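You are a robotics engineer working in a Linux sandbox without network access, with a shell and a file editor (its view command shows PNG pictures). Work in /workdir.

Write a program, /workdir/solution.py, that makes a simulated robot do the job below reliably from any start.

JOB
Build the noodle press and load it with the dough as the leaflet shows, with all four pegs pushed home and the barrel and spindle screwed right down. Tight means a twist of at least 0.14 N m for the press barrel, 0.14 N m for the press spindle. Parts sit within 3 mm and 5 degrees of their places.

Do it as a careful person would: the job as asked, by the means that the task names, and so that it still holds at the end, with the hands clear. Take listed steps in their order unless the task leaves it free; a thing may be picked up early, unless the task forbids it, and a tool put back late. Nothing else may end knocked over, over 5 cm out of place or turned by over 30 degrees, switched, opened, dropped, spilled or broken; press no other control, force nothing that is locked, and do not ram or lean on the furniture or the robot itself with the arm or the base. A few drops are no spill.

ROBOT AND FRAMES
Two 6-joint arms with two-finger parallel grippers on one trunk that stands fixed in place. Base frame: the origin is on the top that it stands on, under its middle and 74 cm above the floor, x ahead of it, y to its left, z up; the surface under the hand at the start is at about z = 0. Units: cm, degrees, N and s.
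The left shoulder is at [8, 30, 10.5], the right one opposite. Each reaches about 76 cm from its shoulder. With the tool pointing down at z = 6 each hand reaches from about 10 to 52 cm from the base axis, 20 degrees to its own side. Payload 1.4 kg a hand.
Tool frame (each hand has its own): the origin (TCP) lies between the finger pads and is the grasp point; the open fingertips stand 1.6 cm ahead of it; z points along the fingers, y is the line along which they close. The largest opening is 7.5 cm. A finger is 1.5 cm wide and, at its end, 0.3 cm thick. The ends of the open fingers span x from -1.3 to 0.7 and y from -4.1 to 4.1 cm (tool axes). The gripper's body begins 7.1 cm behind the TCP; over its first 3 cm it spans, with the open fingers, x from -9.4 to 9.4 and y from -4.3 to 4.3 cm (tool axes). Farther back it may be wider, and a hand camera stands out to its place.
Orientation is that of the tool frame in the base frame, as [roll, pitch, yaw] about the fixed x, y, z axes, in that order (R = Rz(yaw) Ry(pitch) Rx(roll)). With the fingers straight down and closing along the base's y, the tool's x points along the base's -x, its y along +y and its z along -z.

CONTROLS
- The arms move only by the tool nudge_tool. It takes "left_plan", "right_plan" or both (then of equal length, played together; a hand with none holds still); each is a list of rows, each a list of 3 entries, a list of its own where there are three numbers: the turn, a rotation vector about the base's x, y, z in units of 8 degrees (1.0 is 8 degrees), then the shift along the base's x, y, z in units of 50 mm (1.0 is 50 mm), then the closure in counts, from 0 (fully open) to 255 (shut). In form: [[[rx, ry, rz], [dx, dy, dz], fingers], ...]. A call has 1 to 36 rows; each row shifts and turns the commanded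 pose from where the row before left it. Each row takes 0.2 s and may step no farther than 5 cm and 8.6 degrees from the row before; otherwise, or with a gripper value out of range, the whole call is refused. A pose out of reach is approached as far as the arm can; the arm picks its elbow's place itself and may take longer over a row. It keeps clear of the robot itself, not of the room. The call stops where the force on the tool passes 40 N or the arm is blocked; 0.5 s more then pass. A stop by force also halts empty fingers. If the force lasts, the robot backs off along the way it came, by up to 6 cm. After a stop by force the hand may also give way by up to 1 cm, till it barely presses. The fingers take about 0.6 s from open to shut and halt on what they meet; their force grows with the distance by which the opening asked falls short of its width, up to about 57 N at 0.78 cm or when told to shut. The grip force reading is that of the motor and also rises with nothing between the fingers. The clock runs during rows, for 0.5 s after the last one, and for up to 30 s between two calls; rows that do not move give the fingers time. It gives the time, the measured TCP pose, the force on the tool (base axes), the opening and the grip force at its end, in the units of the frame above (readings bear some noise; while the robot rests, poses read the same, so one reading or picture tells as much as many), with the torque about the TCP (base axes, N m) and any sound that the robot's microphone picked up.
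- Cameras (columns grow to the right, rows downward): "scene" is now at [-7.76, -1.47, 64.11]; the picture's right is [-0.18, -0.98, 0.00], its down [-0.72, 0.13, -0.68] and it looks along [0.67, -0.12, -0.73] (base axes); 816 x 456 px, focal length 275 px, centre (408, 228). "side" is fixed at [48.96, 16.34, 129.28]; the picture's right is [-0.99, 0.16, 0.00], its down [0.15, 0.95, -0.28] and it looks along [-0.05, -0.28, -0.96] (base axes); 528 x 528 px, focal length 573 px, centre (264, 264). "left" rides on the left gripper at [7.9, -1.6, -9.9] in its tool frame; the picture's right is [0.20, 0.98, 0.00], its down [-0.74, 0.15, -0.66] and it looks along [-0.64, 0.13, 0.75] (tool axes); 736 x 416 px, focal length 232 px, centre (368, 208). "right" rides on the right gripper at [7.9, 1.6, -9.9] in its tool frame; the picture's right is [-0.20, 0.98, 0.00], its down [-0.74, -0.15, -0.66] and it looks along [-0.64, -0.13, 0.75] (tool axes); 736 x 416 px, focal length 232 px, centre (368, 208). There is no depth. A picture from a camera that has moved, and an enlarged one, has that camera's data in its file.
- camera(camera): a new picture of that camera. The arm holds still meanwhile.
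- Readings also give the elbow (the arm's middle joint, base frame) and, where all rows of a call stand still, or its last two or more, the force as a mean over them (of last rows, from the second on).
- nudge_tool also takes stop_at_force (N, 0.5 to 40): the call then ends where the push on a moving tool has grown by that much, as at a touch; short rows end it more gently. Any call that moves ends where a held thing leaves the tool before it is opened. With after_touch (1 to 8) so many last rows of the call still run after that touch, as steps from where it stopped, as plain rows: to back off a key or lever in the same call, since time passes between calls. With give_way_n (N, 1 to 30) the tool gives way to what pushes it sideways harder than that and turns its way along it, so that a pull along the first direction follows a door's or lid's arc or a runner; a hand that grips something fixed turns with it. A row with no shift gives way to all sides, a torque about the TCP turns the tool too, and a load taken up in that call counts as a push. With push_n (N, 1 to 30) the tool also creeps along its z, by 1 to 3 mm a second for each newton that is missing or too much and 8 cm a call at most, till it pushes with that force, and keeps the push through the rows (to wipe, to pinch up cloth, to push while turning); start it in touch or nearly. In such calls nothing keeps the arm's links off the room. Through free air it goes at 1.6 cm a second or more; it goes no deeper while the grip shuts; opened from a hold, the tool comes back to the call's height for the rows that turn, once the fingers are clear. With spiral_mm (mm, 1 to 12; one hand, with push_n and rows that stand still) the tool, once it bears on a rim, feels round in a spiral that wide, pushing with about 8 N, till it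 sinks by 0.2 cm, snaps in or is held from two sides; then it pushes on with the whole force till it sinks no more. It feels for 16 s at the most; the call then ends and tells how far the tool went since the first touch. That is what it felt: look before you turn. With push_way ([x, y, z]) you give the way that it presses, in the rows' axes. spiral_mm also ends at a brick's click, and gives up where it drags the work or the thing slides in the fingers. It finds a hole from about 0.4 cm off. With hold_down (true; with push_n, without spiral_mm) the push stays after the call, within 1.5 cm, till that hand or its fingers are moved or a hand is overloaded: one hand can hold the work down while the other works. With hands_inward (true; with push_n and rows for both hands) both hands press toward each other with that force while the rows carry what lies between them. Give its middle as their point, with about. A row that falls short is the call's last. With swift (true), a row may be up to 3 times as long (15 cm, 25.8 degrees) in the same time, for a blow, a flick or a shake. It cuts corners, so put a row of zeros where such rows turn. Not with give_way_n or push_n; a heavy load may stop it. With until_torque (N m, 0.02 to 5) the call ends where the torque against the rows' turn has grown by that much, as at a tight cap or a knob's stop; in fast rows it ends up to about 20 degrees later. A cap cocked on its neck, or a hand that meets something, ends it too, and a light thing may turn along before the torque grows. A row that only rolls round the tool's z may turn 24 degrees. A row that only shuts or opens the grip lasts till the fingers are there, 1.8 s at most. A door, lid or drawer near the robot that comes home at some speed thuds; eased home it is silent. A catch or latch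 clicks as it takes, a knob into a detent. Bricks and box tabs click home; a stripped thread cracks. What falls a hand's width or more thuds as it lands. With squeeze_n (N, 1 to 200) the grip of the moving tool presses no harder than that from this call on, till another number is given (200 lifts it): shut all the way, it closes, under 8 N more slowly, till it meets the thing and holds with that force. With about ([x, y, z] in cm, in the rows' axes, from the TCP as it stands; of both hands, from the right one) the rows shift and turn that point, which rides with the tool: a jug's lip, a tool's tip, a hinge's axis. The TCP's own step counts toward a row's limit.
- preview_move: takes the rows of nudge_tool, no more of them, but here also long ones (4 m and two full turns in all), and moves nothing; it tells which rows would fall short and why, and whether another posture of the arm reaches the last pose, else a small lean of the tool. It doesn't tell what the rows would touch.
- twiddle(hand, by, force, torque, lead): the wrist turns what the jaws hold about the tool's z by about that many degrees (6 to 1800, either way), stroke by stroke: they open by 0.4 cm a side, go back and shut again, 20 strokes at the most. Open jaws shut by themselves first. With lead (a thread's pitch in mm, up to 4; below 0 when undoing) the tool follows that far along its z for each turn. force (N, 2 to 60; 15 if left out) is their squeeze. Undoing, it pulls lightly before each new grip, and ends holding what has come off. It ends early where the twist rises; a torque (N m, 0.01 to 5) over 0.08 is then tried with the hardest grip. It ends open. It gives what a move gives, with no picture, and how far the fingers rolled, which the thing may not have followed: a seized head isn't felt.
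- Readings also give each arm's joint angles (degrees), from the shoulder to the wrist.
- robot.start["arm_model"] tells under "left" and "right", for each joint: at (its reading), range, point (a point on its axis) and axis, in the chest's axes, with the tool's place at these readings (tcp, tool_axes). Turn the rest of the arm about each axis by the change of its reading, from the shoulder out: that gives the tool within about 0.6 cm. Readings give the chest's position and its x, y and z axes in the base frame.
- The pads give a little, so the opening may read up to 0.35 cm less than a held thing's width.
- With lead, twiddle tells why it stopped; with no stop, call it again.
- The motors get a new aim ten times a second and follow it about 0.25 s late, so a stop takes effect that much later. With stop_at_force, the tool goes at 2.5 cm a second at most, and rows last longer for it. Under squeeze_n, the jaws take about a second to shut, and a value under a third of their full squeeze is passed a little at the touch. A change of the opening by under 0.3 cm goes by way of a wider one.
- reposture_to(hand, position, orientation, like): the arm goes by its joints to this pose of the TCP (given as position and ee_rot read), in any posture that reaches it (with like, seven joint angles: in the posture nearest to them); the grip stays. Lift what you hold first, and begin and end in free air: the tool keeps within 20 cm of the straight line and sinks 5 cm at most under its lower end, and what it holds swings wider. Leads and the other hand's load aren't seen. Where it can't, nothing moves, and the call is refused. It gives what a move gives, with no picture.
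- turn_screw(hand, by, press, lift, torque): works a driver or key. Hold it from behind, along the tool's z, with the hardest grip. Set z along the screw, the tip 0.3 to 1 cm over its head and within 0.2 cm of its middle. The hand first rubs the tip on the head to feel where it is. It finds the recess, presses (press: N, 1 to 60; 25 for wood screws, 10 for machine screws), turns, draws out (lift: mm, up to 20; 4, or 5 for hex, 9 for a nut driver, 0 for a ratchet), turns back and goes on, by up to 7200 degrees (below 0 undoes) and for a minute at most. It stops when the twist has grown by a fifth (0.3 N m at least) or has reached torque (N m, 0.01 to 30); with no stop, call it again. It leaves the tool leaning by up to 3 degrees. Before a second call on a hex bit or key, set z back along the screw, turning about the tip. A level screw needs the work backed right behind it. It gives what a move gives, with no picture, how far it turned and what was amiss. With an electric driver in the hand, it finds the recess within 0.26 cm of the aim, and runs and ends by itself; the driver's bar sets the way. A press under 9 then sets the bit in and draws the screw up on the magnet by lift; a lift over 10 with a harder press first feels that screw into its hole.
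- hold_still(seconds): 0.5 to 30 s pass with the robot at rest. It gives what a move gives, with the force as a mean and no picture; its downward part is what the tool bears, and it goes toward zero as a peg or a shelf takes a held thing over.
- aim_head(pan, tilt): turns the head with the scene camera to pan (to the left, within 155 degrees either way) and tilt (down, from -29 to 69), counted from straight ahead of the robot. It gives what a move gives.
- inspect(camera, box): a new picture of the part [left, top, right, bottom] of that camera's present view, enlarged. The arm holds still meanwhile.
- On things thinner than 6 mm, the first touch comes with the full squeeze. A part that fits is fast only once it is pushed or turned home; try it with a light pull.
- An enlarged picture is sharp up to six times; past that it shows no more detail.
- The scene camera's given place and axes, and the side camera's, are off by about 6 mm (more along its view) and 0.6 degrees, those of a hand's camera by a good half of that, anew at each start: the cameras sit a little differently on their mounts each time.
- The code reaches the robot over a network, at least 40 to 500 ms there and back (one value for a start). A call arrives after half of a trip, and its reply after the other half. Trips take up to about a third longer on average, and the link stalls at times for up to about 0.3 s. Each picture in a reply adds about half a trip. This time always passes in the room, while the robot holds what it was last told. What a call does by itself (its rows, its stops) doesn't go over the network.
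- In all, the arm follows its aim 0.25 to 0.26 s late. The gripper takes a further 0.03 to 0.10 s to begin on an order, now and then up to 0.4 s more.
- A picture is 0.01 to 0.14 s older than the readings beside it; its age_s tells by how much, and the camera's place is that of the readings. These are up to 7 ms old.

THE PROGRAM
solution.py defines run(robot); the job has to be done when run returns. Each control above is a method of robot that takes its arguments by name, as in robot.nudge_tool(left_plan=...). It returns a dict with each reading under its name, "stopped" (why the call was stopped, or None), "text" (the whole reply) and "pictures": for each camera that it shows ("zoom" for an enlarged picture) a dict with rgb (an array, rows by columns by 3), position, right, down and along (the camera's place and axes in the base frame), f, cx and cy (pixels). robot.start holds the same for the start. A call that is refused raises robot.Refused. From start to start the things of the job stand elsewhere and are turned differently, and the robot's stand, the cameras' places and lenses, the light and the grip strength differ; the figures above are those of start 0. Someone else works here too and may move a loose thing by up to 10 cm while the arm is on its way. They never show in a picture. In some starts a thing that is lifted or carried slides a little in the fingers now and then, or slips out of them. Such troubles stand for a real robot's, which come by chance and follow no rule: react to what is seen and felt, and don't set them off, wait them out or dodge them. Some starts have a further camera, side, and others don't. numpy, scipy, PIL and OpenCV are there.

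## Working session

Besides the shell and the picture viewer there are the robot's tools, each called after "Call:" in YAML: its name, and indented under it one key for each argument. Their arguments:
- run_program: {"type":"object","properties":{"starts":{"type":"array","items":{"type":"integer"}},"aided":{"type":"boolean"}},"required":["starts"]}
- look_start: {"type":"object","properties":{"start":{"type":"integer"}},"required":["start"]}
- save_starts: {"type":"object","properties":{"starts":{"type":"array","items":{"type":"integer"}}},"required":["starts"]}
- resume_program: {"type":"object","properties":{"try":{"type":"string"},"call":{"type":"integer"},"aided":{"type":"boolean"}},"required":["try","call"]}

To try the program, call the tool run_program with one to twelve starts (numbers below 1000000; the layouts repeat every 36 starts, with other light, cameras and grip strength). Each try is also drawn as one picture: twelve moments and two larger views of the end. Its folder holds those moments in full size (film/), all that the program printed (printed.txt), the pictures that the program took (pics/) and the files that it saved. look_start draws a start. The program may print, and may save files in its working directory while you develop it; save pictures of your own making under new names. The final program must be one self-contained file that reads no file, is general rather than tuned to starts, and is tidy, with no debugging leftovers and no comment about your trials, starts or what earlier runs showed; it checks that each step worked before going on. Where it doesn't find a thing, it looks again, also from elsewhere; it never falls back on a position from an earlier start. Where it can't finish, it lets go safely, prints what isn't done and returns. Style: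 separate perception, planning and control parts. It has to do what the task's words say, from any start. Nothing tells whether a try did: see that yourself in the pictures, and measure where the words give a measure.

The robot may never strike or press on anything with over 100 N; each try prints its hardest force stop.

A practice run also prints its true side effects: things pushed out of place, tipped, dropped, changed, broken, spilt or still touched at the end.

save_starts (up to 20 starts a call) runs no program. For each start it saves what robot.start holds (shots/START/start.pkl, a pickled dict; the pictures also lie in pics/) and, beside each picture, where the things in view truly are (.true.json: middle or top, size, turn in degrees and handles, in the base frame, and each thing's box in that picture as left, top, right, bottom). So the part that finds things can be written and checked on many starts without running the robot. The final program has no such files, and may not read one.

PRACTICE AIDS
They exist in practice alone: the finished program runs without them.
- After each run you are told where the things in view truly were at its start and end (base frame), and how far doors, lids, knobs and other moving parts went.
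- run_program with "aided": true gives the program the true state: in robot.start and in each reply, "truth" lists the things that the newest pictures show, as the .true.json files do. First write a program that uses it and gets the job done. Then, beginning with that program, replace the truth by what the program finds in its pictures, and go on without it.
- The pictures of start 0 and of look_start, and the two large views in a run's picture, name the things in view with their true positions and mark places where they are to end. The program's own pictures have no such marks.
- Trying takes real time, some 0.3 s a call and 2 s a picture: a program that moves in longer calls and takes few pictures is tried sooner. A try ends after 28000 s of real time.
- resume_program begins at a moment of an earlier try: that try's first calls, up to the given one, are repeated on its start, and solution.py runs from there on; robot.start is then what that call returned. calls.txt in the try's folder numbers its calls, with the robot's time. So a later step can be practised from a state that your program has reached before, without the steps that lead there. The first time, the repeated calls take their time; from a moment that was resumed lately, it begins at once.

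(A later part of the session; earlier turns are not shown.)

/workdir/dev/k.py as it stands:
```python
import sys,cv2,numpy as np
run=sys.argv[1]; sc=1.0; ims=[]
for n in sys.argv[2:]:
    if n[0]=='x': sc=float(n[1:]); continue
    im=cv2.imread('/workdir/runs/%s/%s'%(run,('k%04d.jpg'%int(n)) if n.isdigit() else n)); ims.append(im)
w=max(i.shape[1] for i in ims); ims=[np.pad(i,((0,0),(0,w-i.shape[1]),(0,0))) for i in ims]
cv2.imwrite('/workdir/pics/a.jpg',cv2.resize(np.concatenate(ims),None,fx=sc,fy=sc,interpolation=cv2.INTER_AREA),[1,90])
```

```bash
cd /workdir; python dev/k.py 053_start47 551 578 590; awk '/^#547 /,/^#593 /' runs/053_start47/log.txt | cut -c1-200
```

```text
#547 t1066    shut left (200.0, 0.0) 4.16 60.00
#548 t1068    mv l free (47.88 28.06 4.33 y120.0 t133.9) miss [0.00 0.07 0.02 | 0.1 0.3 0.1] F [0.2, -0.1, -1.8] M [0.03, 0.0, 0.01] op 4.16 
#548 t1068    route 3 cpu 0.6
#549 t1072    mv l free (34.03 15.54 29.14 y109.8 t134.0) miss [0.22 0.04 0.11 | -0.2 -0.1 0.2] F [0.1, 0.4, -0.5] M [0.03, 0.0, 0.01] op 4.16 
#551 t1072   LOOK k0551 left False q held=0.72 HEAD [0.75, 0.23] tool [0.00 0.00 0.00 | 0.0 0.0 0.0]  held [1.52 0.01 0.78 | 0.1 8.7 0.2] cpu 0.4
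#551 t1072 MISHAP Mishap the beam and its place are not both in sight line_up < insert < fit_part < do_step < insist
#552 t1075    mv l CONT (33.98 15.45 30.59 y110.8 t133.8) miss [-0.05 -0.10 -0.05 | -0.4 0.6 0.3] F [1.1, 0.3, -0.5] M [0.0, -0.02, -0.03] op 4.16 
#552 t1075    route 4 cpu 0.7
#553 t1080    mv l free (51.20 28.61 6.07 y120.5 t125.4) miss [0.08 -0.02 0.20 | -0.2 -0.0 0.1] F [-0.6, -0.2, -0.3] M [0.05, 0.03, 0.05] op 4.16 
#554 t1080   LOOK k0554 left True q held=0.77 mera=0.79 tool [0.03 -0.08 -0.02 | -0.1 -0.2 0.2]  held [-0.00 0.00 -0.00 | 0.0 -0.0 -0.0] cpu 0.1
#555 t1082    mv l free (51.26 28.54 4.28 y119.9 t125.4) miss [0.14 -0.09 0.12 | -0.0 -0.3 -0.0] F [0.0, -0.8, -1.7] M [0.01, -0.03, -0.05] op 4.16 
#556 t1084    mv l CONT (51.19 28.62 3.25 y120.1 t125.4) miss [0.07 -0.01 0.02 | -0.1 -0.2 -0.0] F [0.7, 0.3, -1.0] M [0.17, 0.13, 0.02] op 4.16 
#557 t1085    mv l CONT (51.19 28.65 3.26 y120.3 t125.4) miss [0.05 0.03 -0.03 | -0.0 -0.1 0.2] F [-0.4, 0.2, 1.8] M [0.24, 0.2, 0.01] op 4.16 
#559 t1088    mv l free (49.29 31.78 5.87 y120.4 t125.7) miss [0.01 -0.02 -0.10 | 0.1 0.0 0.1] F [-0.4, 0.2, -0.5] M [0.02, -0.03, -0.01] op 5.97 
#560 t1092    mv l free (26.37 42.47 34.92 y-147.5 t128.3) miss [0.01 -0.09 0.07 | -0.2 -0.5 0.6] F [-0.5, -0.3, -0.2] M [0.01, 0.0, -0.01] op 5.97 
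#567 t1092   REVIEW missing [] cpu 0.8
#567 t1092   FOUND [] cpu 0.0
#567 t1092  PLAN left beam (50.66 27.80 -0.08 y-60.2 t0.2) cost 4.3 grip 5 w4.2 tool tilt 46 head -60 put None cpu 0.0
#568 t1099    mv l free (48.85 30.99 5.09 y119.8 t134.2) miss [0.07 -0.13 0.14 | 0.1 -0.1 0.0] F [0.7, 0.1, -0.2] M [0.02, 0.0, -0.02] op 5.97 
#569 t1099   LOOK k0569 left True q mera=0.72 sure=0.79 tool [0.05 -0.02 -0.15 | -0.1 -0.1 0.2] beam[0.94 -0.08 -0.08 | -0.2 -0.2 0.2]  cpu 0.3
#570 t1101    mv l free (49.74 31.00 4.88 y120.6 t133.9) miss [0.04 -0.04 0.03 | -0.0 0.3 0.3] F [-0.8, 0.1, -0.4] M [0.02, 0.0, 0.01] op 5.97 
#571 t1101   LOOK k0571 left True q mera=0.79 sure=0.79 tool [-0.02 0.00 -0.00 | 0.1 -0.0 0.0] beam[0.01 0.02 0.01 | -0.1 -0.1 0.0]  cpu 0.2
#572 t1103    mv l free (50.57 29.35 2.92 y120.6 t133.8) miss [-0.09 -0.03 -0.08 | -0.1 0.4 0.1] F [-0.3, -0.1, -0.5] M [-0.05, -0.02, -0.01] op 5.97 
#573 t1105    mv l free (51.32 28.32 1.80 y120.4 t133.7) miss [0.06 -0.02 -0.04 | -0.1 0.2 0.1] F [-0.3, -0.4, 0.4] M [0.03, 0.0, 0.01] op 5.97 
#574 t1107    shut left (200.0, 0.0) 4.16 60.30
#575 t1109    mv l free (51.34 28.29 4.23 y120.4 t133.8) miss [0.02 0.04 -0.02 | -0.1 0.3 0.1] F [-0.3, 0.7, -2.3] M [0.01, 0.03, 0.02] op 4.16 
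#575 t1109    route 5 cpu 0.9
#576 t1114    mv l free (34.02 15.48 29.23 y109.1 t133.9) miss [0.16 0.07 -0.01 | -0.0 -0.4 -0.0] F [0.7, 0.3, -0.8] M [-0.01, 0.0, 0.04] op 4.16 
#578 t1114   LOOK k0578 left True q held=0.82 HEAD [0.76, 0.84] tool [0.41 0.03 -0.03 | -0.0 0.3 0.1]  held [-0.02 0.02 -0.04 | -0.0 0.2 0.2] cpu 0.2
#579 t1116    mv l free (33.80 15.30 29.15 y110.6 t133.7) miss [-0.05 -0.08 0.03 | -0.2 0.3 0.3] F [0.3, 1.1, -1.4] M [0.05, 0.01, 0.01] op 4.16 
#581 t1116   LOOK k0581 left True q held=0.83 HEAD [0.76, 0.85] tool [0.05 0.08 -0.01 | -0.1 0.2 0.1]  held [0.00 0.00 -0.00 | -0.0 0.0 0.0] cpu 0.2
#582 t1118    mv l free (33.73 15.34 28.40 y110.2 t133.8) miss [-0.12 -0.03 0.03 | -0.1 0.2 0.2] F [0.8, -0.2, -0.5] M [-0.03, 0.0, 0.01] op 4.16 
#583 t1120    mv shake [0.10 0.06 -0.14 | 0.1 -0.0 -0.4] off 0.23
#584 t1122    mv shake [0.06 -0.04 0.02 | -0.0 -0.2 0.0] off 0.10
#585 t1124    mv l CONT (33.70 15.38 27.85 y108.1 t132.8) miss [-0.13 0.00 0.93 | -0.4 -2.0 0.1] F [0.1, 0.1, 3.9] M [0.41, 0.08, 0.07] op 4.16 
#586 t1129    mv l CONT (33.73 15.12 27.87 y108.8 t132.1) miss [-0.13 -0.25 1.00 | -1.3 -1.5 -0.0] F [-0.1, -0.3, 3.3] M [0.27, 0.14, -0.01] op 4.16 
#586 t1129  WIGGLE beam 3.55 dist 4.57
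#587 t1130    mv l CONT (33.75 15.16 27.86 y108.9 t132.1) miss [-0.11 -0.21 0.94 | -1.3 -1.5 0.0] F [0.5, 0.2, 1.6] M [0.28, 0.14, 0.02] op 4.16 
#587 t1130  PUSHED beam False dist 4.56
#588 t1132    mv l CONT (33.76 15.24 29.05 y110.4 t133.6) miss [-0.06 -0.13 -0.07 | -0.4 0.3 0.2] F [-1.2, -1.1, -2.2] M [0.04, 0.01, 0.02] op 4.16 
#590 t1132   LOOK k0590 left False q held=0.73 HEAD [0.73, 0.23] tool [0.00 0.00 0.00 | 0.0 0.0 0.0]  held [0.72 -0.01 0.47 | -0.0 5.5 0.2] cpu 0.3
#590 t1132 MISHAP Mishap the beam and its place are not both in sight line_up < insert < fit_part < do_step < insist
#591 t1135    mv l CONT (33.65 15.20 31.21 y110.5 t133.6) miss [-0.08 -0.03 -0.10 | -0.0 0.1 0.0] F [-0.6, 0.4, -2.0] M [-0.01, 0.0, -0.01] op 4.16 
#591 t1135    route 3 cpu 0.5
#592 t1140    mv l free (51.06 28.55 5.39 y119.3 t128.3) miss [0.09 -0.01 0.15 | 0.3 -0.4 -0.4] F [-0.4, 0.7, -0.9] M [0.02, 0.0, -0.02] op 4.16 
#593 t1140   LOOK k0593 left True q held=0.83 mera=0.79 tool [-0.01 -0.10 -0.01 | -0.1 -0.3 0.1]  held [-0.06 -0.01 0.07 | -0.1 -0.0 -0.1] cpu 0.1
```

View /workdir/pics/a.jpg

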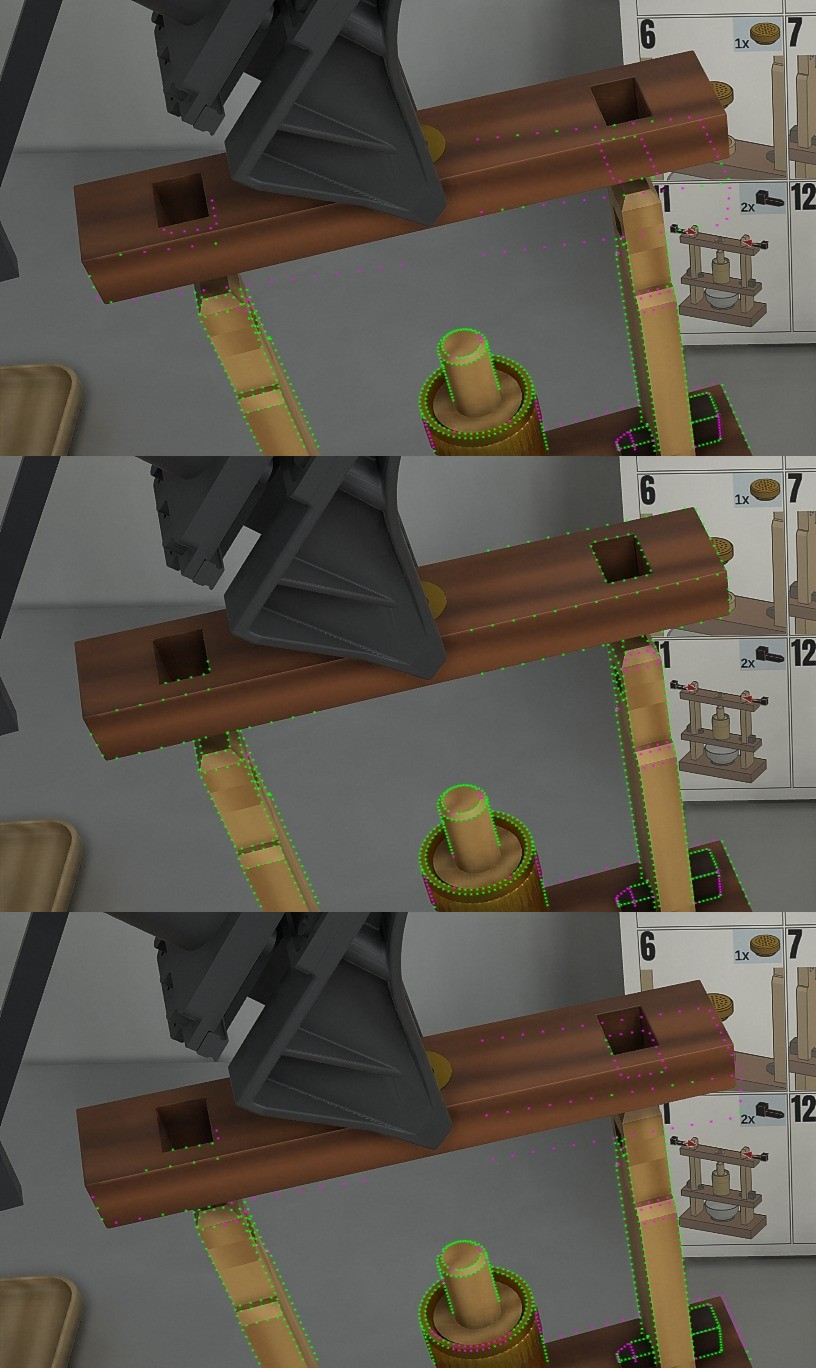

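```bash
cd /workdir; for k in "first post" "second post" bowl bed "lower peg" die barrel dough plunger beam "upper peg" spindle; do echo "$k: pushed $(cat runs/04[37]_start*/log.txt runs/053_start*/log.txt | grep -c "PUSHED.*$k True") failed $(cat runs/04[37]_start*/log.txt runs/053_start*/log.txt | grep -c "PUSHED.*$k False") wiggles $(cat runs/04[37]_start*/log.txt runs/053_start*/log.txt | grep -c "WIGGLE.*$k ")"; done; grep "WIGGLE beam\|PUSHED beam False\|post False\|bed False\|die False\|peg False" runs/04[37]_start*/log.txt runs/053_start*/log.txt | cut -c6-120
```

```text
first post: pushed 26 failed 5 wiggles 15
second post: pushed 25 failed 6 wiggles 22
bowl: pushed 25 failed 0 wiggles 0
bed: pushed 25 failed 0 wiggles 2
lower peg: pushed 48 failed 1 wiggles 1
die: pushed 25 failed 0 wiggles 6
barrel: pushed 23 failed 0 wiggles 0
dough: pushed 22 failed 0 wiggles 0
plunger: pushed 23 failed 0 wiggles 0
beam: pushed 23 failed 3 wiggles 11
upper peg: pushed 45 failed 0 wiggles 0
spindle: pushed 21 failed 5 wiggles 20
043_start0/log.txt:#479 t945  WIGGLE beam 3.30 dist 3.53
043_start13/log.txt:#210 t422  PUSHED second lower peg False dist 2.53
043_start17/log.txt:#536 t1004  WIGGLE beam 3.30 dist 3.20
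043_start24/log.txt:#94 t196  PUSHED second post False dist 2.03
043_start24/log.txt:#475 t898  WIGGLE beam 3.30 dist 3.44
043_start7/log.txt:#479 t916  WIGGLE beam 3.30 dist 3.46
047_start17/log.txt:#108 t230  PUSHED second post False dist 1.98
053_start47/log.txt:#87 t181  PUSHED first post False dist 2.00
053_start47/log.txt:#142 t284  PUSHED second post False dist 2.11
053_start47/log.txt:#151 t303  PUSHED second post False dist 2.06
053_start47/log.txt:#164 t325  PUSHED second post False dist 2.06
053_start47/log.txt:#172 t342  PUSHED second post False dist 2.07
053_start47/log.txt:#586 t1129  WIGGLE beam 3.55 dist 4.57
053_start47/log.txt:#587 t1130  PUSHED beam False dist 4.56
053_start47/log.txt:#628 t1195  WIGGLE beam 3.36 dist 4.43
053_start47/log.txt:#629 t1196  PUSHED beam False dist 4.43
053_start47/log.txt:#639 t1217  WIGGLE beam 3.40 dist 4.41
053_start47/log.txt:#640 t1218  PUSHED beam False dist 4.35
053_start47/log.txt:#694 t1301  WIGGLE beam 3.30 dist 3.17
053_start50/log.txt:#456 t947  WIGGLE beam 3.30 dist 3.35
053_start54/log.txt:#509 t1036  WIGGLE beam 3.30 dist 3.45
053_start61/log.txt:#81 t189  PUSHED first post False dist 2.54
053_start61/log.txt:#99 t225  PUSHED first post False dist 2.58
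053_start61/log.txt:#117 t260  PUSHED first post False dist 2.41
053_start61/log.txt:#134 t294  PUSHED first post False dist 2.41
053_start61/log.txt:#662 t1388  WIGGLE beam 3.30 dist 3.21
```

```bash
cd /workdir; grep "HEAD" runs/04[37]_start*/log.txt runs/053_start*/log.txt | sed 's/log.txt//; s/LOOK//' | cut -c6-190
```

```text
043_start0/:#471 t928    k0471 right True q held=0.82 HEAD [0.72, 0.84] tool [0.17 0.11 -0.22 | -0.2 0.1 0.1]  held [-0.03 0.03 -0.03 | -0.3 0.0 -0.1] cpu 0.1
043_start0/:#474 t930    k0474 right True q held=0.82 HEAD [0.72, 0.85] tool [0.01 0.01 -0.04 | -0.0 0.0 0.0]  held [0.00 -0.00 -0.00 | -0.0 0.0 0.0] cpu 0.1
043_start1/:#439 t1016    k0439 left True q held=0.70 HEAD [0.78, 0.87] tool [0.10 -0.06 -0.07 | -0.1 0.0 0.2]  held [-0.05 -0.03 0.02 | 0.0 0.0 -0.4] cpu 0.1
043_start10/:#450 t902    k0450 left True q held=0.82 HEAD [0.77, 0.86] tool [0.10 -0.07 -0.08 | 0.2 0.1 -0.1]  held [-0.02 -0.02 -0.00 | 0.0 0.1 0.4] cpu 0.1
043_start13/:#447 t839    k0447 right True q held=0.72 HEAD [0.74, 0.84] tool [0.17 -0.03 -0.19 | -0.1 0.3 -0.0]  held [-0.08 0.02 0.09 | -0.4 0.2 -0.3] cpu 0.1
043_start13/:#450 t840    k0450 right True q held=0.62 HEAD [0.74, 0.84] tool [0.08 0.15 0.01 | -0.1 0.3 0.2]  held [0.11 0.04 -0.13 | 0.8 -0.0 -0.0] cpu 0.1
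043_start17/:#523 t981    k0523 right True q held=0.80 HEAD [0.72, 0.85] tool [0.16 0.05 -0.15 | 0.0 0.0 -0.1]  held [0.04 0.01 -0.09 | -0.2 -0.2 0.0] cpu 0.1
043_start17/:#526 t983    k0526 right True q held=0.80 HEAD [0.72, 0.85] tool [0.06 -0.13 -0.01 | 0.0 -0.0 -0.1]  held [0.00 -0.00 -0.00 | 0.0 -0.0 -0.0] cpu 0.1
043_start17/:#529 t984    k0529 right True q held=0.79 HEAD [0.72, 0.85] tool [0.03 -0.03 -0.02 | 0.0 0.0 -0.0]  held [0.00 0.00 0.00 | -0.0 -0.0 -0.0] cpu 0.1
043_start2/:#477 t953    k0477 right True q held=0.73 HEAD [0.72, 0.85] tool [0.03 0.09 -0.15 | 0.1 0.1 -0.1]  held [-0.06 -0.01 -0.03 | 0.1 0.1 -0.1] cpu 0.1
043_start24/:#471 t886    k0471 left True q held=0.81 HEAD [0.72, 0.85] tool [0.14 0.05 -0.15 | 0.2 0.1 -0.0]  held [-0.01 -0.00 -0.01 | -0.1 0.0 -0.1] cpu 0.1
043_start4/:#524 t1128    k0524 left True q held=0.74 HEAD [0.73, 0.86] tool [0.17 -0.18 -0.20 | 0.3 0.1 -0.1]  held [-0.08 -0.03 0.09 | -0.1 0.1 0.0] cpu 0.1
043_start7/:#476 t906    k0476 left True q held=0.83 HEAD [0.75, 0.85] tool [0.20 -0.02 -0.16 | 0.4 0.2 -0.2]  held [0.02 -0.01 -0.04 | -0.2 -0.1 0.1] cpu 0.1
043_start8/:#465 t873    k0465 left True q held=0.81 HEAD [0.71, 0.84] tool [0.15 -0.00 -0.04 | 0.1 0.1 0.0]  held [0.05 -0.02 -0.05 | -0.2 0.1 0.5] cpu 0.1
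047_start13/:#446 t830    k0446 right True q held=0.71 HEAD [0.72, 0.84] tool [0.24 -0.01 -0.25 | -0.2 0.2 -0.1]  held [0.04 0.05 0.15 | -0.4 1.8 0.0] cpu 0.2
047_start13/:#449 t832    k0449 right True q held=0.72 HEAD [0.72, 0.84] tool [0.01 -0.00 -0.03 | -0.1 0.2 -0.0]  held [0.00 0.00 -0.00 | -0.0 0.0 0.0] cpu 0.2
047_start2/:#488 t993    k0488 right True q held=0.74 HEAD [0.72, 0.85] tool [0.04 0.10 -0.20 | 0.1 0.1 -0.2]  held [-0.02 0.00 -0.05 | 0.1 0.0 -0.2] cpu 0.2
047_start22/:#499 t930    k0499 left True q held=0.81 HEAD [0.73, 0.87] tool [0.02 -0.19 -0.02 | 0.1 0.1 -0.1]  held [-0.02 -0.03 -0.05 | 0.2 0.1 -0.2] cpu 0.2
047_start7/:#457 t880    k0457 left True q held=0.82 HEAD [0.7, 0.85] tool [0.13 -0.08 -0.11 | 0.3 0.2 -0.2]  held [0.01 -0.01 -0.04 | 0.0 0.0 0.3] cpu 0.2
053_start39/:#458 t861    k0458 left True q held=0.83 HEAD [0.79, 0.86] tool [0.02 -0.08 0.00 | 0.3 0.1 -0.2]  held [-0.01 -0.02 -0.04 | 0.1 0.0 0.3] cpu 0.2
053_start41/:#529 t1150    k0529 left True q held=0.82 HEAD [0.82, 0.86] tool [0.15 -0.07 -0.09 | 0.3 0.2 -0.2]  held [0.01 0.00 -0.00 | 0.1 0.0 0.5] cpu 0.2
053_start42/:#479 t976    k0479 right True q held=0.78 HEAD [0.71, 0.86] tool [0.14 0.08 -0.18 | -0.1 0.1 -0.0]  held [-0.02 0.02 0.02 | -0.3 0.1 -0.1] cpu 0.2
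053_start45/:#520 t1101    k0520 right True q held=0.76 HEAD [0.77, 0.84] tool [0.18 0.18 -0.04 | -0.1 0.1 0.0]  held [-0.03 0.02 -0.01 | -0.2 0.2 -0.2] cpu 0.2
053_start47/:#551 t1072    k0551 left False q held=0.72 HEAD [0.75, 0.23] tool [0.00 0.00 0.00 | 0.0 0.0 0.0]  held [1.52 0.01 0.78 | 0.1 8.7 0.2] cpu 0.4
053_start47/:#578 t1114    k0578 left True q held=0.82 HEAD [0.76, 0.84] tool [0.41 0.03 -0.03 | -0.0 0.3 0.1]  held [-0.02 0.02 -0.04 | -0.0 0.2 0.2] cpu 0.2
053_start47/:#581 t1116    k0581 left True q held=0.83 HEAD [0.76, 0.85] tool [0.05 0.08 -0.01 | -0.1 0.2 0.1]  held [0.00 0.00 -0.00 | -0.0 0.0 0.0] cpu 0.2
053_start47/:#590 t1132    k0590 left False q held=0.73 HEAD [0.73, 0.23] tool [0.00 0.00 0.00 | 0.0 0.0 0.0]  held [0.72 -0.01 0.47 | -0.0 5.5 0.2] cpu 0.3
053_start47/:#620 t1179    k0620 left True q held=0.74 HEAD [0.74, 0.84] tool [0.26 -0.00 -0.30 | 0.1 0.4 0.0]  held [0.04 0.02 -0.10 | 0.0 0.2 0.2] cpu 0.2
053_start47/:#624 t1183    k0624 left True q held=0.74 HEAD [0.74, 0.85] tool [0.05 0.01 -0.03 | -0.0 0.2 0.1]  held [0.00 0.00 0.00 | -0.0 0.0 -0.0] cpu 0.2
053_start47/:#632 t1198    k0632 left True q held=0.62 HEAD [0.75, 0.85] tool [0.02 0.18 0.07 | -0.1 0.2 0.2]  held [0.05 0.01 0.03 | -0.2 0.3 0.2] cpu 0.3
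053_start47/:#643 t1220    k0643 left False q held=0.66 HEAD [0.74, 0.26] tool [0.00 0.00 0.00 | 0.0 0.0 0.0]  held [0.47 -0.01 0.40 | -0.1 4.2 -0.0] cpu 0.3
053_start47/:#684 t1281    k0684 left True q held=0.89 HEAD [0.74, 0.83] tool [-0.02 -0.04 -0.25 | 0.6 0.6 -0.4]  held [-0.22 -0.01 -0.23 | 0.1 -1.2 -0.1] cpu 0.2
053_start47/:#687 t1282    k0687 left True q held=0.89 HEAD [0.75, 0.84] tool [0.03 0.11 0.02 | 0.0 0.2 0.1]  held [0.00 0.00 -0.00 | 0.0 -0.0 -0.0] cpu 0.2
053_start50/:#449 t928    k0449 right True q held=0.77 HEAD [0.79, 0.85] tool [0.11 -0.00 -0.27 | -0.0 0.1 -0.1]  held [-0.01 0.01 0.05 | 0.0 0.1 -0.4] cpu 0.2
053_start54/:#504 t1021    k0504 right True q held=0.78 HEAD [0.72, 0.83] tool [-0.06 0.36 -0.04 | 0.2 0.2 -0.2]  held [0.04 0.02 -0.04 | -0.5 0.2 -0.0] cpu 0.2
053_start56/:#452 t958    k0452 right True q held=0.80 HEAD [0.71, 0.84] tool [-0.04 0.10 -0.12 | -0.1 -0.0 0.0]  held [0.34 0.04 0.13 | -0.6 -0.2 0.5] cpu 0.3
053_start61/:#654 t1372    k0654 left True q held=0.79 HEAD [0.75, 0.84] tool [0.21 -0.11 -0.14 | 0.2 0.0 0.1]  held [-0.05 -0.02 0.00 | 0.3 0.2 -0.4] cpu 0.2
053_start61/:#657 t1374    k0657 left True q held=0.79 HEAD [0.75, 0.84] tool [0.08 0.02 -0.01 | 0.0 -0.0 0.1]  held [-0.00 -0.00 -0.00 | 0.0 -0.0 -0.0] cpu 0.2
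```

```bash
cd /workdir; awk '/^#74 /,/^#215 /' runs/053_start47/log.txt | grep -v "shake\|route" | cut -c1-190
```

```text
#74 t156    mv l free (43.39 51.22 7.71 y-176.0 t114.8) miss [-0.00 0.05 0.12 | 0.1 -0.1 0.1] F [-0.3, 0.4, -0.3] M [0.02, 0.03, 0.01] op 3.38 
#75 t158    shut left (200.0, 0.0) 1.56 60.40
#76 t160    mv l free (43.51 51.20 11.09 y-175.8 t114.7) miss [0.00 0.02 0.05 | 0.1 -0.2 0.1] F [0.0, 0.1, -1.6] M [0.0, -0.01, -0.01] op 1.56 
#77 t165    mv l free (28.81 21.40 11.17 y-158.4 t114.6) miss [0.05 -0.18 0.08 | -0.4 -0.3 -0.1] F [0.1, -0.4, -0.6] M [0.0, 0.02, -0.01] op 1.56 
#79 t165   LOOK k0079 left True q held=0.74 mera=0.77 sure=0.78 tool [0.02 0.10 0.04 | -0.3 -0.2 -0.2] base[0.08 0.09 -0.01 | 0.2 -0.2 -0.5] held [0.10 -0.06 -0.01 | 0.3 0.0 0.0] cpu 0.2
#80 t167    mv l free (28.93 21.63 11.01 y-160.3 t114.6) miss [-0.02 -0.10 -0.16 | 0.1 0.2 0.0] F [0.4, -0.9, -0.5] M [-0.02, 0.0, -0.03] op 1.56 
#82 t167   LOOK k0082 left True q held=0.72 mera=0.78 sure=0.78 tool [-0.03 -0.03 -0.00 | -0.0 -0.0 -0.2] base[0.04 0.11 -0.01 | 0.1 -0.1 -0.1] held [0.01 -0.00 -0.02 | -0.1 -0.0 0.0] cpu 0.
#83 t169    mv l free (28.99 21.83 10.34 y-160.4 t114.4) miss [-0.01 -0.02 -0.07 | 0.1 0.1 0.2] F [-1.0, -0.4, -0.4] M [-0.02, 0.03, 0.01] op 1.56 
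#84 t171    mv l CONT (29.50 21.80 9.91 y-158.3 t112.8) miss [0.49 -0.05 0.95 | -0.1 -1.7 0.4] F [-0.7, 0.0, 2.8] M [0.08, 0.02, 0.0] op 1.56 
#86 t180    mv l CONT (29.56 21.80 9.90 y-155.7 t112.6) miss [0.55 -0.05 0.94 | -0.7 -2.1 1.1] F [0.0, 0.0, 2.2] M [0.06, -0.05, -0.01] op 1.56 
#86 t180  WIGGLE first post 1.00 dist 2.00
#87 t181    mv l CONT (29.56 21.80 9.89 y-155.7 t112.6) miss [0.55 -0.05 0.94 | -0.7 -2.1 1.1] F [0.8, 1.0, 2.7] M [0.06, -0.01, -0.01] op 1.56 
#87 t181  PUSHED first post False dist 2.00
#88 t183    mv l CONT (29.15 21.75 11.55 y-158.6 t113.7) miss [0.15 -0.09 0.39 | -0.2 -0.8 0.5] F [0.6, -0.7, -1.6] M [-0.03, 0.01, 0.0] op 1.56 
#90 t183   LOOK k0090 left True q held=0.79 mera=0.77 sure=0.79 tool [-0.01 0.04 -0.01 | 0.0 -0.1 -0.1] base[-0.05 -0.07 -0.01 | -0.1 -0.0 -0.0] held [0.04 0.03 0.12 | 0.0 0.0 0.1] cpu 0.2
#91 t185    mv l free (29.02 21.74 11.48 y-159.3 t114.0) miss [0.15 -0.00 0.25 | -0.0 -0.4 0.0] F [0.4, -0.8, -0.7] M [-0.03, -0.01, 0.0] op 1.56 
#94 t187   LOOK k0094 left True q held=0.75 mera=0.78 sure=0.80 tool [-0.02 0.03 -0.00 | -0.0 -0.0 0.0] base[-0.02 0.00 -0.01 | 0.0 -0.0 -0.2] held [-0.05 -0.01 -0.09 | -0.1 0.0 -0.1] cpu 0.
#95 t189    mv l free (28.92 21.85 10.19 y-160.9 t114.3) miss [0.00 0.08 -0.20 | 0.4 0.2 0.1] F [-0.2, -0.5, -0.3] M [0.01, 0.0, 0.0] op 1.56 
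#97 t193    mv l CONT (29.26 21.73 9.82 y-159.6 t113.1) miss [0.34 -0.05 0.88 | 0.2 -1.2 0.1] F [-4.5, 0.0, 5.0] M [0.0, 0.17, -0.05] op 1.56 
#99 t202    mv l CONT (29.17 21.78 9.00 y-158.0 t114.0) miss [0.25 0.01 0.14 | -0.7 -0.5 0.1] F [1.5, -0.2, -0.8] M [0.0, 0.0, -0.02] op 1.56 
#99 t202  WIGGLE first post 0.92 dist 1.07
#100 t203    mv l CONT (29.16 21.76 9.12 y-158.2 t113.8) miss [0.24 -0.02 0.18 | -0.6 -0.7 -0.0] F [0.8, 0.4, -2.3] M [-0.02, -0.07, -0.03] op 1.56 
#101 t205    mv l CONT (29.16 21.73 7.90 y-158.0 t113.6) miss [0.23 -0.05 0.26 | -0.5 -0.9 0.4] F [-0.1, 0.4, 0.8] M [-0.01, 0.06, -0.02] op 1.56 
#101 t205  PUSHED first post True dist -0.01
#102 t207    mv l CONT (29.17 21.76 8.19 y-158.1 t113.8) miss [0.25 -0.02 0.25 | -0.5 -0.6 0.5] F [0.1, -0.3, -1.3] M [-0.05, -0.03, 0.0] op 1.56 
#103 t208    mv l CONT (29.17 21.76 8.23 y-158.8 t113.9) miss [0.23 -0.03 0.26 | -0.3 -0.5 0.2] F [1.0, -0.9, -0.9] M [0.0, -0.02, 0.01] op 1.56 
#105 t212    mv l free (25.14 20.10 9.69 y-160.5 t114.8) miss [0.07 -0.25 -0.09 | -0.1 0.5 -0.2] F [0.4, 2.0, -1.2] M [-0.02, 0.04, 0.02] op 2.55 
#106 t212   CHECK k0106 first post q mera=0.77 sure=0.81 sure=0.83 [-0.01 -0.02 0.02 | 0.2 0.1 0.3] (-8.01 -0.02 0.72 y0.3 t0.2) True
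#106 t212 STATE s00 real 304 rss 354
#106 t212  PLAN left post (45.15 60.09 0.65 y93.2 t0.2) cost 3.6 grip 6 w1.6 tool tilt 75 head 3 put (37.50 52.50 0.50 y160.0 t0.0) cpu 1.0
#107 t220    mv l free (41.17 59.38 14.16 y-177.8 t105.2) miss [0.01 -0.33 -0.15 | 0.1 0.2 0.1] F [-0.4, 1.0, 0.3] M [-0.01, -0.03, 0.0] op 3.46 
#108 t220   LOOK k0108 left True q mera=0.81 sure=0.85 tool [0.11 -0.13 0.01 | 0.1 0.1 -0.1] post[-0.08 0.10 -0.00 | -0.0 -0.0 0.3]  cpu 0.1
#109 t221    mv l free (41.00 59.76 13.93 y-175.4 t105.0) miss [0.01 -0.16 -0.29 | -0.4 0.1 -0.1] F [-1.2, -0.4, -1.5] M [0.01, 0.03, 0.01] op 3.46 
#110 t221   LOOK k0110 left True q mera=0.75 sure=0.78 tool [0.02 -0.03 -0.01 | 0.1 -0.0 -0.1] post[0.01 0.01 0.00 | -0.1 0.0 0.3]  cpu 0.1
#111 t224    mv l free (43.77 60.23 13.85 y-177.7 t104.7) miss [0.16 0.14 0.31 | 0.3 -0.2 -0.1] F [-1.6, -0.4, 0.7] M [0.0, 0.02, 0.0] op 3.46 
#114 t230    mv l free (45.15 60.17 13.12 y-177.0 t104.8) miss [-0.07 -0.02 0.02 | 0.1 -0.1 -0.1] F [0.0, -0.4, 0.4] M [0.0, 0.07, 0.04] op 3.46 
#115 t232    shut left (200.0, 0.0) 1.54 60.10
#116 t234    mv l free (45.33 60.14 16.73 y-176.7 t104.5) miss [-0.02 -0.07 0.16 | 0.1 -0.4 0.1] F [0.8, 1.5, -0.6] M [0.0, 0.0, -0.01] op 1.54 
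#117 t238    mv l free (37.66 52.77 16.63 y-108.3 t104.8) miss [0.11 -0.07 0.20 | 0.2 -0.4 0.2] F [0.5, 2.1, 0.5] M [-0.01, 0.07, -0.03] op 1.54 
#118 t238   LOOK k0118 left True q held=0.84 mera=0.47 tool [0.03 -0.02 -0.08 | -0.1 -0.0 -0.0]  held [-0.03 -0.04 0.02 | 0.1 -0.1 -0.1] cpu 0.1
#119 t240    mv l free (37.56 52.69 13.72 y-109.5 t105.0) miss [0.04 0.07 -0.08 | 0.0 -0.2 0.1] F [-0.5, 0.7, -1.3] M [-0.02, -0.02, 0.03] op 1.54 
#120 t242    mv l CONT (37.58 52.61 12.98 y-109.2 t104.8) miss [0.06 -0.01 0.10 | 0.2 -0.4 -0.0] F [-0.2, 0.9, -0.6] M [0.01, 0.01, -0.05] op 1.54 
#121 t243    mv l CONT (37.58 52.59 12.98 y-108.8 t104.6) miss [0.06 -0.04 0.07 | 0.2 -0.4 0.1] F [0.0, -0.4, 1.5] M [0.02, 0.03, -0.01] op 1.54 
#123 t246    mv l free (35.99 48.50 13.96 y-111.4 t105.4) miss [-0.05 -0.04 -0.21 | -0.3 0.4 -0.0] F [0.9, 0.9, -0.4] M [0.03, 0.01, -0.04] op 3.44 
#123 t246  PLAN left post (37.50 52.50 0.50 y-20.0 t0.0) cost 0.4 grip 2 w1.6 tool tilt 65 head 70 put None cpu 0.0
#124 t248    mv l free (35.61 46.90 9.45 y-109.3 t114.5) miss [0.15 0.00 0.15 | 0.3 -0.4 0.1] F [-0.3, 0.0, -0.3] M [0.01, 0.03, 0.01] op 3.44 
#125 t248   LOOK k0125 left True q mera=0.62 sure=0.83 tool [0.12 0.21 -0.16 | 0.3 -0.1 -0.2] post[0.12 -0.32 0.01 | 0.1 0.1 1.3]  cpu 0.1
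#126 t250    mv l free (36.48 48.76 8.15 y-109.2 t114.9) miss [-0.01 -0.07 -0.02 | 0.2 0.0 -0.2] F [-1.6, -0.2, -0.6] M [0.0, -0.01, 0.02] op 3.44 
#127 t252    mv l free (37.05 50.27 7.51 y-108.6 t114.9) miss [0.08 0.01 0.04 | 0.1 -0.1 0.0] F [-0.9, -0.4, -0.1] M [-0.01, -0.01, -0.01] op 3.44 
#128 t254    shut left (200.0, 0.0) 1.54 59.60
#129 t256    mv l free (37.08 50.43 11.02 y-108.5 t114.9) miss [0.07 0.06 0.10 | 0.1 -0.2 -0.1] F [0.0, 1.4, -1.3] M [0.0, -0.01, 0.01] op 1.54 
#130 t263    mv l free (34.48 6.67 10.63 y-161.0 t115.0) miss [-0.03 0.09 -0.41 | 0.4 0.1 -0.1] F [0.0, -1.8, -0.9] M [0.02, -0.01, -0.03] op 1.54 
#132 t263   LOOK k0132 left True q held=0.78 mera=0.77 sure=0.70 tool [0.03 -0.04 -0.03 | -0.1 0.2 0.1] base[0.16 -0.03 0.02 | 0.0 0.0 -0.5] held [-0.01 0.01 0.40 | -0.2 0.2 0.3] cpu 0.2
#133 t265    mv l free (34.31 6.55 11.26 y-159.9 t114.9) miss [0.01 -0.01 0.17 | -0.1 0.1 0.1] F [0.0, -0.6, -0.9] M [-0.02, 0.04, -0.02] op 1.54 
#135 t265   LOOK k0135 left True q held=0.71 mera=0.78 sure=0.73 tool [0.04 -0.02 -0.00 | 0.0 0.0 0.1] base[0.01 -0.05 0.00 | 0.0 -0.0 -0.0] held [-0.02 -0.04 -0.34 | -0.6 -0.1 -0.3] cpu 0.5
#136 t267    mv l free (34.51 6.56 10.40 y-159.8 t114.3) miss [-0.07 -0.11 0.21 | -0.3 -0.6 -0.1] F [0.0, -1.0, -0.6] M [0.01, -0.01, -0.01] op 1.54 
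#139 t274    mv l CONT (34.82 6.68 9.73 y-157.6 t113.6) miss [0.23 0.00 1.00 | -0.7 -1.5 0.5] F [-0.7, -0.2, 2.7] M [0.08, 0.0, -0.04] op 1.54 
#141 t283    mv l CONT (34.96 6.61 9.80 y-156.6 t113.5) miss [0.38 -0.06 1.01 | -1.0 -1.8 0.6] F [-0.8, -0.2, 0.4] M [0.03, -0.02, 0.01] op 1.54 
#141 t283  WIGGLE second post 1.05 dist 2.12
#142 t284    mv l CONT (34.94 6.56 9.79 y-156.9 t113.5) miss [0.36 -0.11 1.06 | -1.0 -1.7 0.5] F [-0.6, 1.3, 1.4] M [-0.02, 0.0, 0.06] op 1.54 
#142 t284  PUSHED second post False dist 2.11
#143 t286    mv l CONT (34.70 6.68 11.14 y-158.9 t114.3) miss [0.11 0.01 0.21 | -0.5 -0.8 0.2] F [0.4, 0.4, -0.5] M [0.0, 0.0, 0.03] op 1.54 
#145 t286   LOOK k0145 left True q held=0.72 mera=0.78 sure=0.74 tool [0.06 -0.04 0.02 | 0.0 -0.1 0.1] base[0.04 0.01 -0.00 | -0.0 0.0 0.2] held [0.01 0.01 0.04 | -0.0 -0.1 0.0] cpu 0.5
#146 t288    mv l free (34.72 6.73 10.28 y-159.9 t114.8) miss [0.08 0.05 0.08 | -0.2 -0.2 0.1] F [1.0, 0.1, -0.5] M [0.01, 0.0, 0.0] op 1.54 
#148 t292    mv l CONT (34.80 6.68 9.77 y-158.2 t113.7) miss [0.16 0.01 1.02 | -0.3 -1.4 0.6] F [-1.1, 0.3, 2.0] M [0.09, 0.03, -0.02] op 1.54 
#150 t302    mv l CONT (34.99 6.62 9.74 y-156.6 t113.1) miss [0.36 -0.06 0.92 | -0.7 -2.2 0.7] F [0.2, 0.5, 0.5] M [0.03, 0.02, -0.02] op 1.54 
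#150 t302  WIGGLE second post 1.07 dist 2.06
#151 t303    mv l CONT (35.01 6.64 9.74 y-156.7 t113.1) miss [0.38 -0.03 0.98 | -0.6 -2.2 0.8] F [-0.1, 1.7, 0.2] M [0.06, -0.06, 0.04] op 1.54 
#151 t303  PUSHED second post False dist 2.06
#152 t305    mv l CONT (34.75 6.79 11.27 y-160.5 t114.2) miss [0.11 0.12 0.32 | 0.4 -0.7 0.4] F [0.1, -0.1, -1.4] M [0.0, -0.01, 0.04] op 1.54 
#154 t305   LOOK k0154 left True q held=0.75 mera=0.78 sure=0.73 tool [0.05 -0.02 -0.02 | 0.0 0.0 0.1] base[0.03 -0.02 -0.00 | 0.0 -0.0 -0.0] held [0.01 0.02 0.15 | 0.2 0.1 0.1] cpu 0.3
#155 t306    mv l free (34.64 6.56 11.32 y-160.2 t114.2) miss [0.10 -0.02 0.30 | 0.2 -0.6 0.1] F [0.3, 0.1, -1.3] M [0.03, 0.02, -0.04] op 1.54 
#158 t309   LOOK k0158 left True q held=0.71 mera=0.77 sure=0.72 tool [0.03 -0.03 0.01 | -0.0 0.0 0.0] base[0.05 0.02 -0.01 | -0.0 0.0 0.1] held [-0.03 -0.01 -0.12 | -0.2 -0.0 -0.1] cpu 0.5
#159 t311    mv l free (34.62 6.69 10.26 y-160.6 t115.0) miss [-0.08 0.03 0.06 | 0.1 0.2 0.1] F [-0.7, 0.3, 0.3] M [0.02, 0.01, 0.01] op 1.54 
#161 t315    mv l CONT (34.98 6.56 9.72 y-158.0 t113.4) miss [0.28 -0.09 0.98 | -0.4 -1.7 0.2] F [-0.3, 0.0, 3.1] M [0.06, 0.06, 0.03] op 1.54 
#163 t324    mv l CONT (35.14 6.60 9.75 y-156.2 t113.5) miss [0.45 -0.06 0.96 | -1.1 -1.9 0.5] F [-0.3, 1.7, 1.7] M [0.06, -0.05, 0.02] op 1.54 
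#163 t324  WIGGLE second post 1.04 dist 2.07
#164 t325    mv l CONT (35.17 6.56 9.73 y-156.9 t113.1) miss [0.47 -0.09 0.98 | -0.5 -2.1 0.6] F [-0.6, 1.3, 1.9] M [0.02, -0.02, -0.01] op 1.54 
#164 t325  PUSHED second post False dist 2.06
#165 t327    mv l CONT (34.91 6.69 11.07 y-159.5 t114.1) miss [0.22 0.03 0.13 | 0.0 -0.8 0.4] F [0.5, 0.3, -0.9] M [-0.01, 0.02, 0.02] op 1.54 
#167 t327   LOOK k0167 left True q held=0.70 mera=0.77 sure=0.72 tool [0.05 0.01 -0.01 | 0.0 0.0 0.1] base[0.01 -0.03 0.00 | 0.0 -0.0 -0.1] held [0.01 -0.00 -0.04 | -0.1 -0.1 -0.0] cpu 0.6
#168 t329    mv l free (34.76 6.65 10.22 y-160.1 t114.8) miss [0.02 0.00 0.03 | -0.1 -0.2 0.0] F [-0.5, -0.6, -0.7] M [-0.02, 0.01, -0.01] op 1.54 
#169 t331    mv l CONT (34.92 6.68 9.75 y-159.2 t113.9) miss [0.19 0.03 1.01 | -0.2 -1.2 0.1] F [-0.5, 1.6, 3.0] M [0.06, 0.03, -0.01] op 1.54 
#171 t340    mv l CONT (35.20 6.57 9.74 y-156.9 t113.2) miss [0.47 -0.08 0.95 | -0.6 -2.1 0.6] F [0.1, 0.3, 1.5] M [0.01, -0.06, -0.01] op 1.54 
#171 t340  WIGGLE second post 1.05 dist 2.07
#172 t342    mv l CONT (35.21 6.57 9.74 y-157.0 t113.2) miss [0.47 -0.08 1.00 | -0.6 -2.1 0.6] F [-1.0, 1.6, 0.6] M [0.03, -0.01, -0.01] op 1.54 
#172 t342  PUSHED second post False dist 2.07
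#173 t343    mv l CONT (34.92 6.61 10.99 y-159.3 t114.2) miss [0.19 -0.04 0.05 | -0.2 -0.9 0.2] F [-0.1, -0.4, -0.8] M [-0.03, -0.01, 0.02] op 1.54 
#173 t343 MISHAP Mishap the second post does not go in insert < fit_part < do_step < insist
#174 t345    mv l CONT (34.90 6.54 15.53 y-159.9 t114.1) miss [0.00 -0.08 0.04 | 0.1 0.0 -0.2] F [0.2, 0.7, -0.3] M [-0.04, 0.02, 0.01] op 1.54 
#175 t349    mv l free (32.07 -10.08 11.02 y169.6 t114.6) miss [-0.03 0.07 0.13 | 0.1 -0.4 0.1] F [0.0, 0.1, -0.9] M [0.02, -0.01, 0.0] op 1.54 
#176 t349   LOOK k0176 left True q held=0.70 mera=0.77 tool [0.06 -0.11 0.09 | -0.1 -0.0 0.2]  held [-0.02 0.01 0.11 | 0.8 0.2 0.4] cpu 0.3
#177 t351    mv l free (31.90 -10.07 8.41 y171.0 t114.8) miss [0.04 -0.02 0.06 | -0.2 0.1 -0.4] F [0.2, 0.2, -0.3] M [-0.01, 0.05, -0.02] op 1.54 
#178 t353    mv l CONT (31.90 -9.99 7.60 y171.5 t114.9) miss [0.03 0.07 0.18 | -0.1 0.1 0.1] F [-0.4, 0.3, 0.0] M [0.03, 0.01, -0.03] op 1.54 
#179 t354    mv l CONT (31.92 -10.01 7.61 y171.3 t114.7) miss [0.04 0.05 0.16 | -0.0 0.0 0.0] F [0.7, 0.7, 1.3] M [0.04, 0.01, 0.0] op 1.54 
#181 t357    mv l free (27.81 -9.36 9.31 y171.2 t114.8) miss [-0.04 -0.03 -0.12 | -0.1 0.1 -0.1] F [-0.6, -0.2, 0.6] M [-0.02, -0.02, -0.04] op 3.44 
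#182 t362    mv l free (26.46 42.57 35.23 y-148.6 t128.1) miss [-0.08 -0.11 0.30 | 0.2 -0.6 -0.2] F [-0.3, 0.3, -1.7] M [0.02, -0.04, 0.0] op 3.44 
#189 t362   REVIEW missing [] cpu 0.8
#189 t362   FOUND [] cpu 0.0
#189 t362  PLAN right post (34.65 -10.68 0.52 y-100.6 t0.9) cost 3.0 grip 2 w1.6 tool tilt 65 head -10 put None cpu 0.0
#190 t369    mv r free (28.89 -9.51 9.41 y170.2 t115.0) miss [0.07 -0.05 0.11 | 0.3 -0.1 -0.4] F [0.2, -1.1, 0.0] M [-0.01, 0.04, 0.02] op 3.44 
#191 t369   LOOK k0191 right True q mera=0.77 sure=0.77 tool [0.02 -0.00 -0.25 | -0.2 -0.3 0.2] post[-0.24 0.12 0.00 | 0.3 -0.2 -1.4]  cpu 0.2
#192 t371    mv r free (30.90 -9.89 8.04 y170.4 t115.0) miss [-0.07 -0.14 -0.15 | -0.5 0.2 0.1] F [0.1, -1.1, -0.7] M [-0.03, -0.01, 0.02] op 3.44 
#194 t376    mv r free (32.45 -10.09 7.46 y168.4 t114.9) miss [0.01 -0.02 -0.02 | 0.3 -0.1 -0.0] F [0.1, 0.9, -0.5] M [0.01, 0.01, -0.03] op 3.44 
#195 t377    shut right (200.0, 0.0) 1.54 60.30
#196 t379    mv r free (32.54 -10.00 10.97 y169.7 t115.0) miss [-0.02 0.10 0.05 | -0.2 0.0 0.1] F [-0.9, -2.9, -1.8] M [0.0, 0.07, 0.03] op 1.54 
#197 t383    mv r free (34.68 6.65 10.95 y-160.9 t115.1) miss [-0.11 0.09 0.11 | 0.1 -0.0 -0.1] F [-0.9, -1.5, -0.1] M [0.02, 0.04, 0.02] op 1.54 
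#199 t383   LOOK k0199 right True q held=0.72 mera=0.74 sure=0.66 tool [-0.05 0.03 -0.21 | 0.2 -0.3 -0.1] base[-0.25 -0.07 0.05 | -0.1 0.3 0.6] held [-0.12 0.06 0.22 | -0.5 -0.0 -0.1] cpu 0.
#200 t385    mv r free (34.43 6.53 10.69 y-159.8 t115.6) miss [-0.02 0.11 -0.13 | -0.1 0.1 0.0] F [1.1, 0.0, -1.3] M [0.02, 0.03, -0.03] op 1.54 
#202 t385   LOOK k0202 right True q held=0.71 mera=0.77 sure=0.77 tool [-0.06 -0.02 -0.04 | 0.0 -0.1 0.1] base[-0.05 -0.02 0.00 | 0.1 -0.1 -0.0] held [0.03 -0.01 -0.00 | 0.0 0.1 -0.1] cpu 0.
#203 t387    mv r free (34.36 6.46 10.25 y-160.9 t114.9) miss [-0.02 0.07 0.16 | 0.3 -0.2 -0.1] F [0.1, 0.2, -0.2] M [-0.04, 0.05, -0.02] op 1.54 
#205 t391    mv r CONT (34.45 6.38 9.36 y-161.3 t114.5) miss [0.07 -0.01 0.72 | 0.6 -0.6 -0.1] F [-1.9, -2.0, 3.0] M [-0.07, 0.06, -0.03] op 1.54 
#207 t401    mv r CONT (34.68 6.42 8.56 y-160.7 t114.6) miss [0.30 0.03 0.16 | 0.2 -0.6 -0.3] F [0.0, -0.1, -0.5] M [-0.02, -0.04, 0.01] op 1.54 
#207 t401  WIGGLE second post 0.76 dist 0.96
#208 t402    mv r CONT (34.68 6.39 8.89 y-160.9 t114.5) miss [0.30 -0.00 0.25 | 0.4 -0.6 -0.3] F [0.3, -0.9, -0.9] M [0.03, 0.04, -0.01] op 1.54 
#209 t404    mv r CONT (34.71 6.40 7.67 y-161.0 t114.7) miss [0.34 0.01 0.33 | 0.3 -0.4 -0.4] F [-0.1, -1.3, -0.7] M [-0.01, -0.01, 0.03] op 1.54 
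#209 t404  PUSHED second post True dist 0.06
#210 t406    mv r CONT (34.71 6.38 7.82 y-160.9 t114.6) miss [0.34 -0.01 0.13 | 0.3 -0.5 -0.3] F [0.3, 0.7, -3.2] M [-0.01, -0.03, 0.05] op 1.54 
#211 t407    mv r CONT (34.69 6.39 7.82 y-160.9 t114.7) miss [0.30 -0.01 0.08 | 0.3 -0.4 -0.1] F [1.7, 1.3, -1.5] M [0.05, -0.05, 0.02] op 1.54 
#213 t410    mv r free (30.54 4.98 9.51 y-159.8 t115.4) miss [-0.00 -0.04 -0.12 | -0.3 0.1 -0.0] F [0.4, -0.2, -0.4] M [0.01, 0.0, -0.02] op 2.55 
#214 t410   CHECK k0214 second post q mera=0.78 sure=0.81 sure=0.79 [0.05 -0.04 -0.01 | 0.5 -0.2 -0.6] (8.05 -0.04 0.69 y-0.6 t0.5) True
#214 t410 STATE s01 real 529 rss 354
#214 t410  PLAN left bowl (45.23 -7.30 0.44 y-8.1 t0.7) cost 1.3 grip 7 w0.5 tool tilt 42 head -53 put None cpu 0.1
#215 t416    mv r free (27.69 -42.93 34.08 y157.5 t132.0) miss [-0.10 0.19 0.04 | -0.2 -0.3 0.3] F [0.3, -0.2, -0.5] M [0.0, -0.04, -0.02] op 2.55 
```

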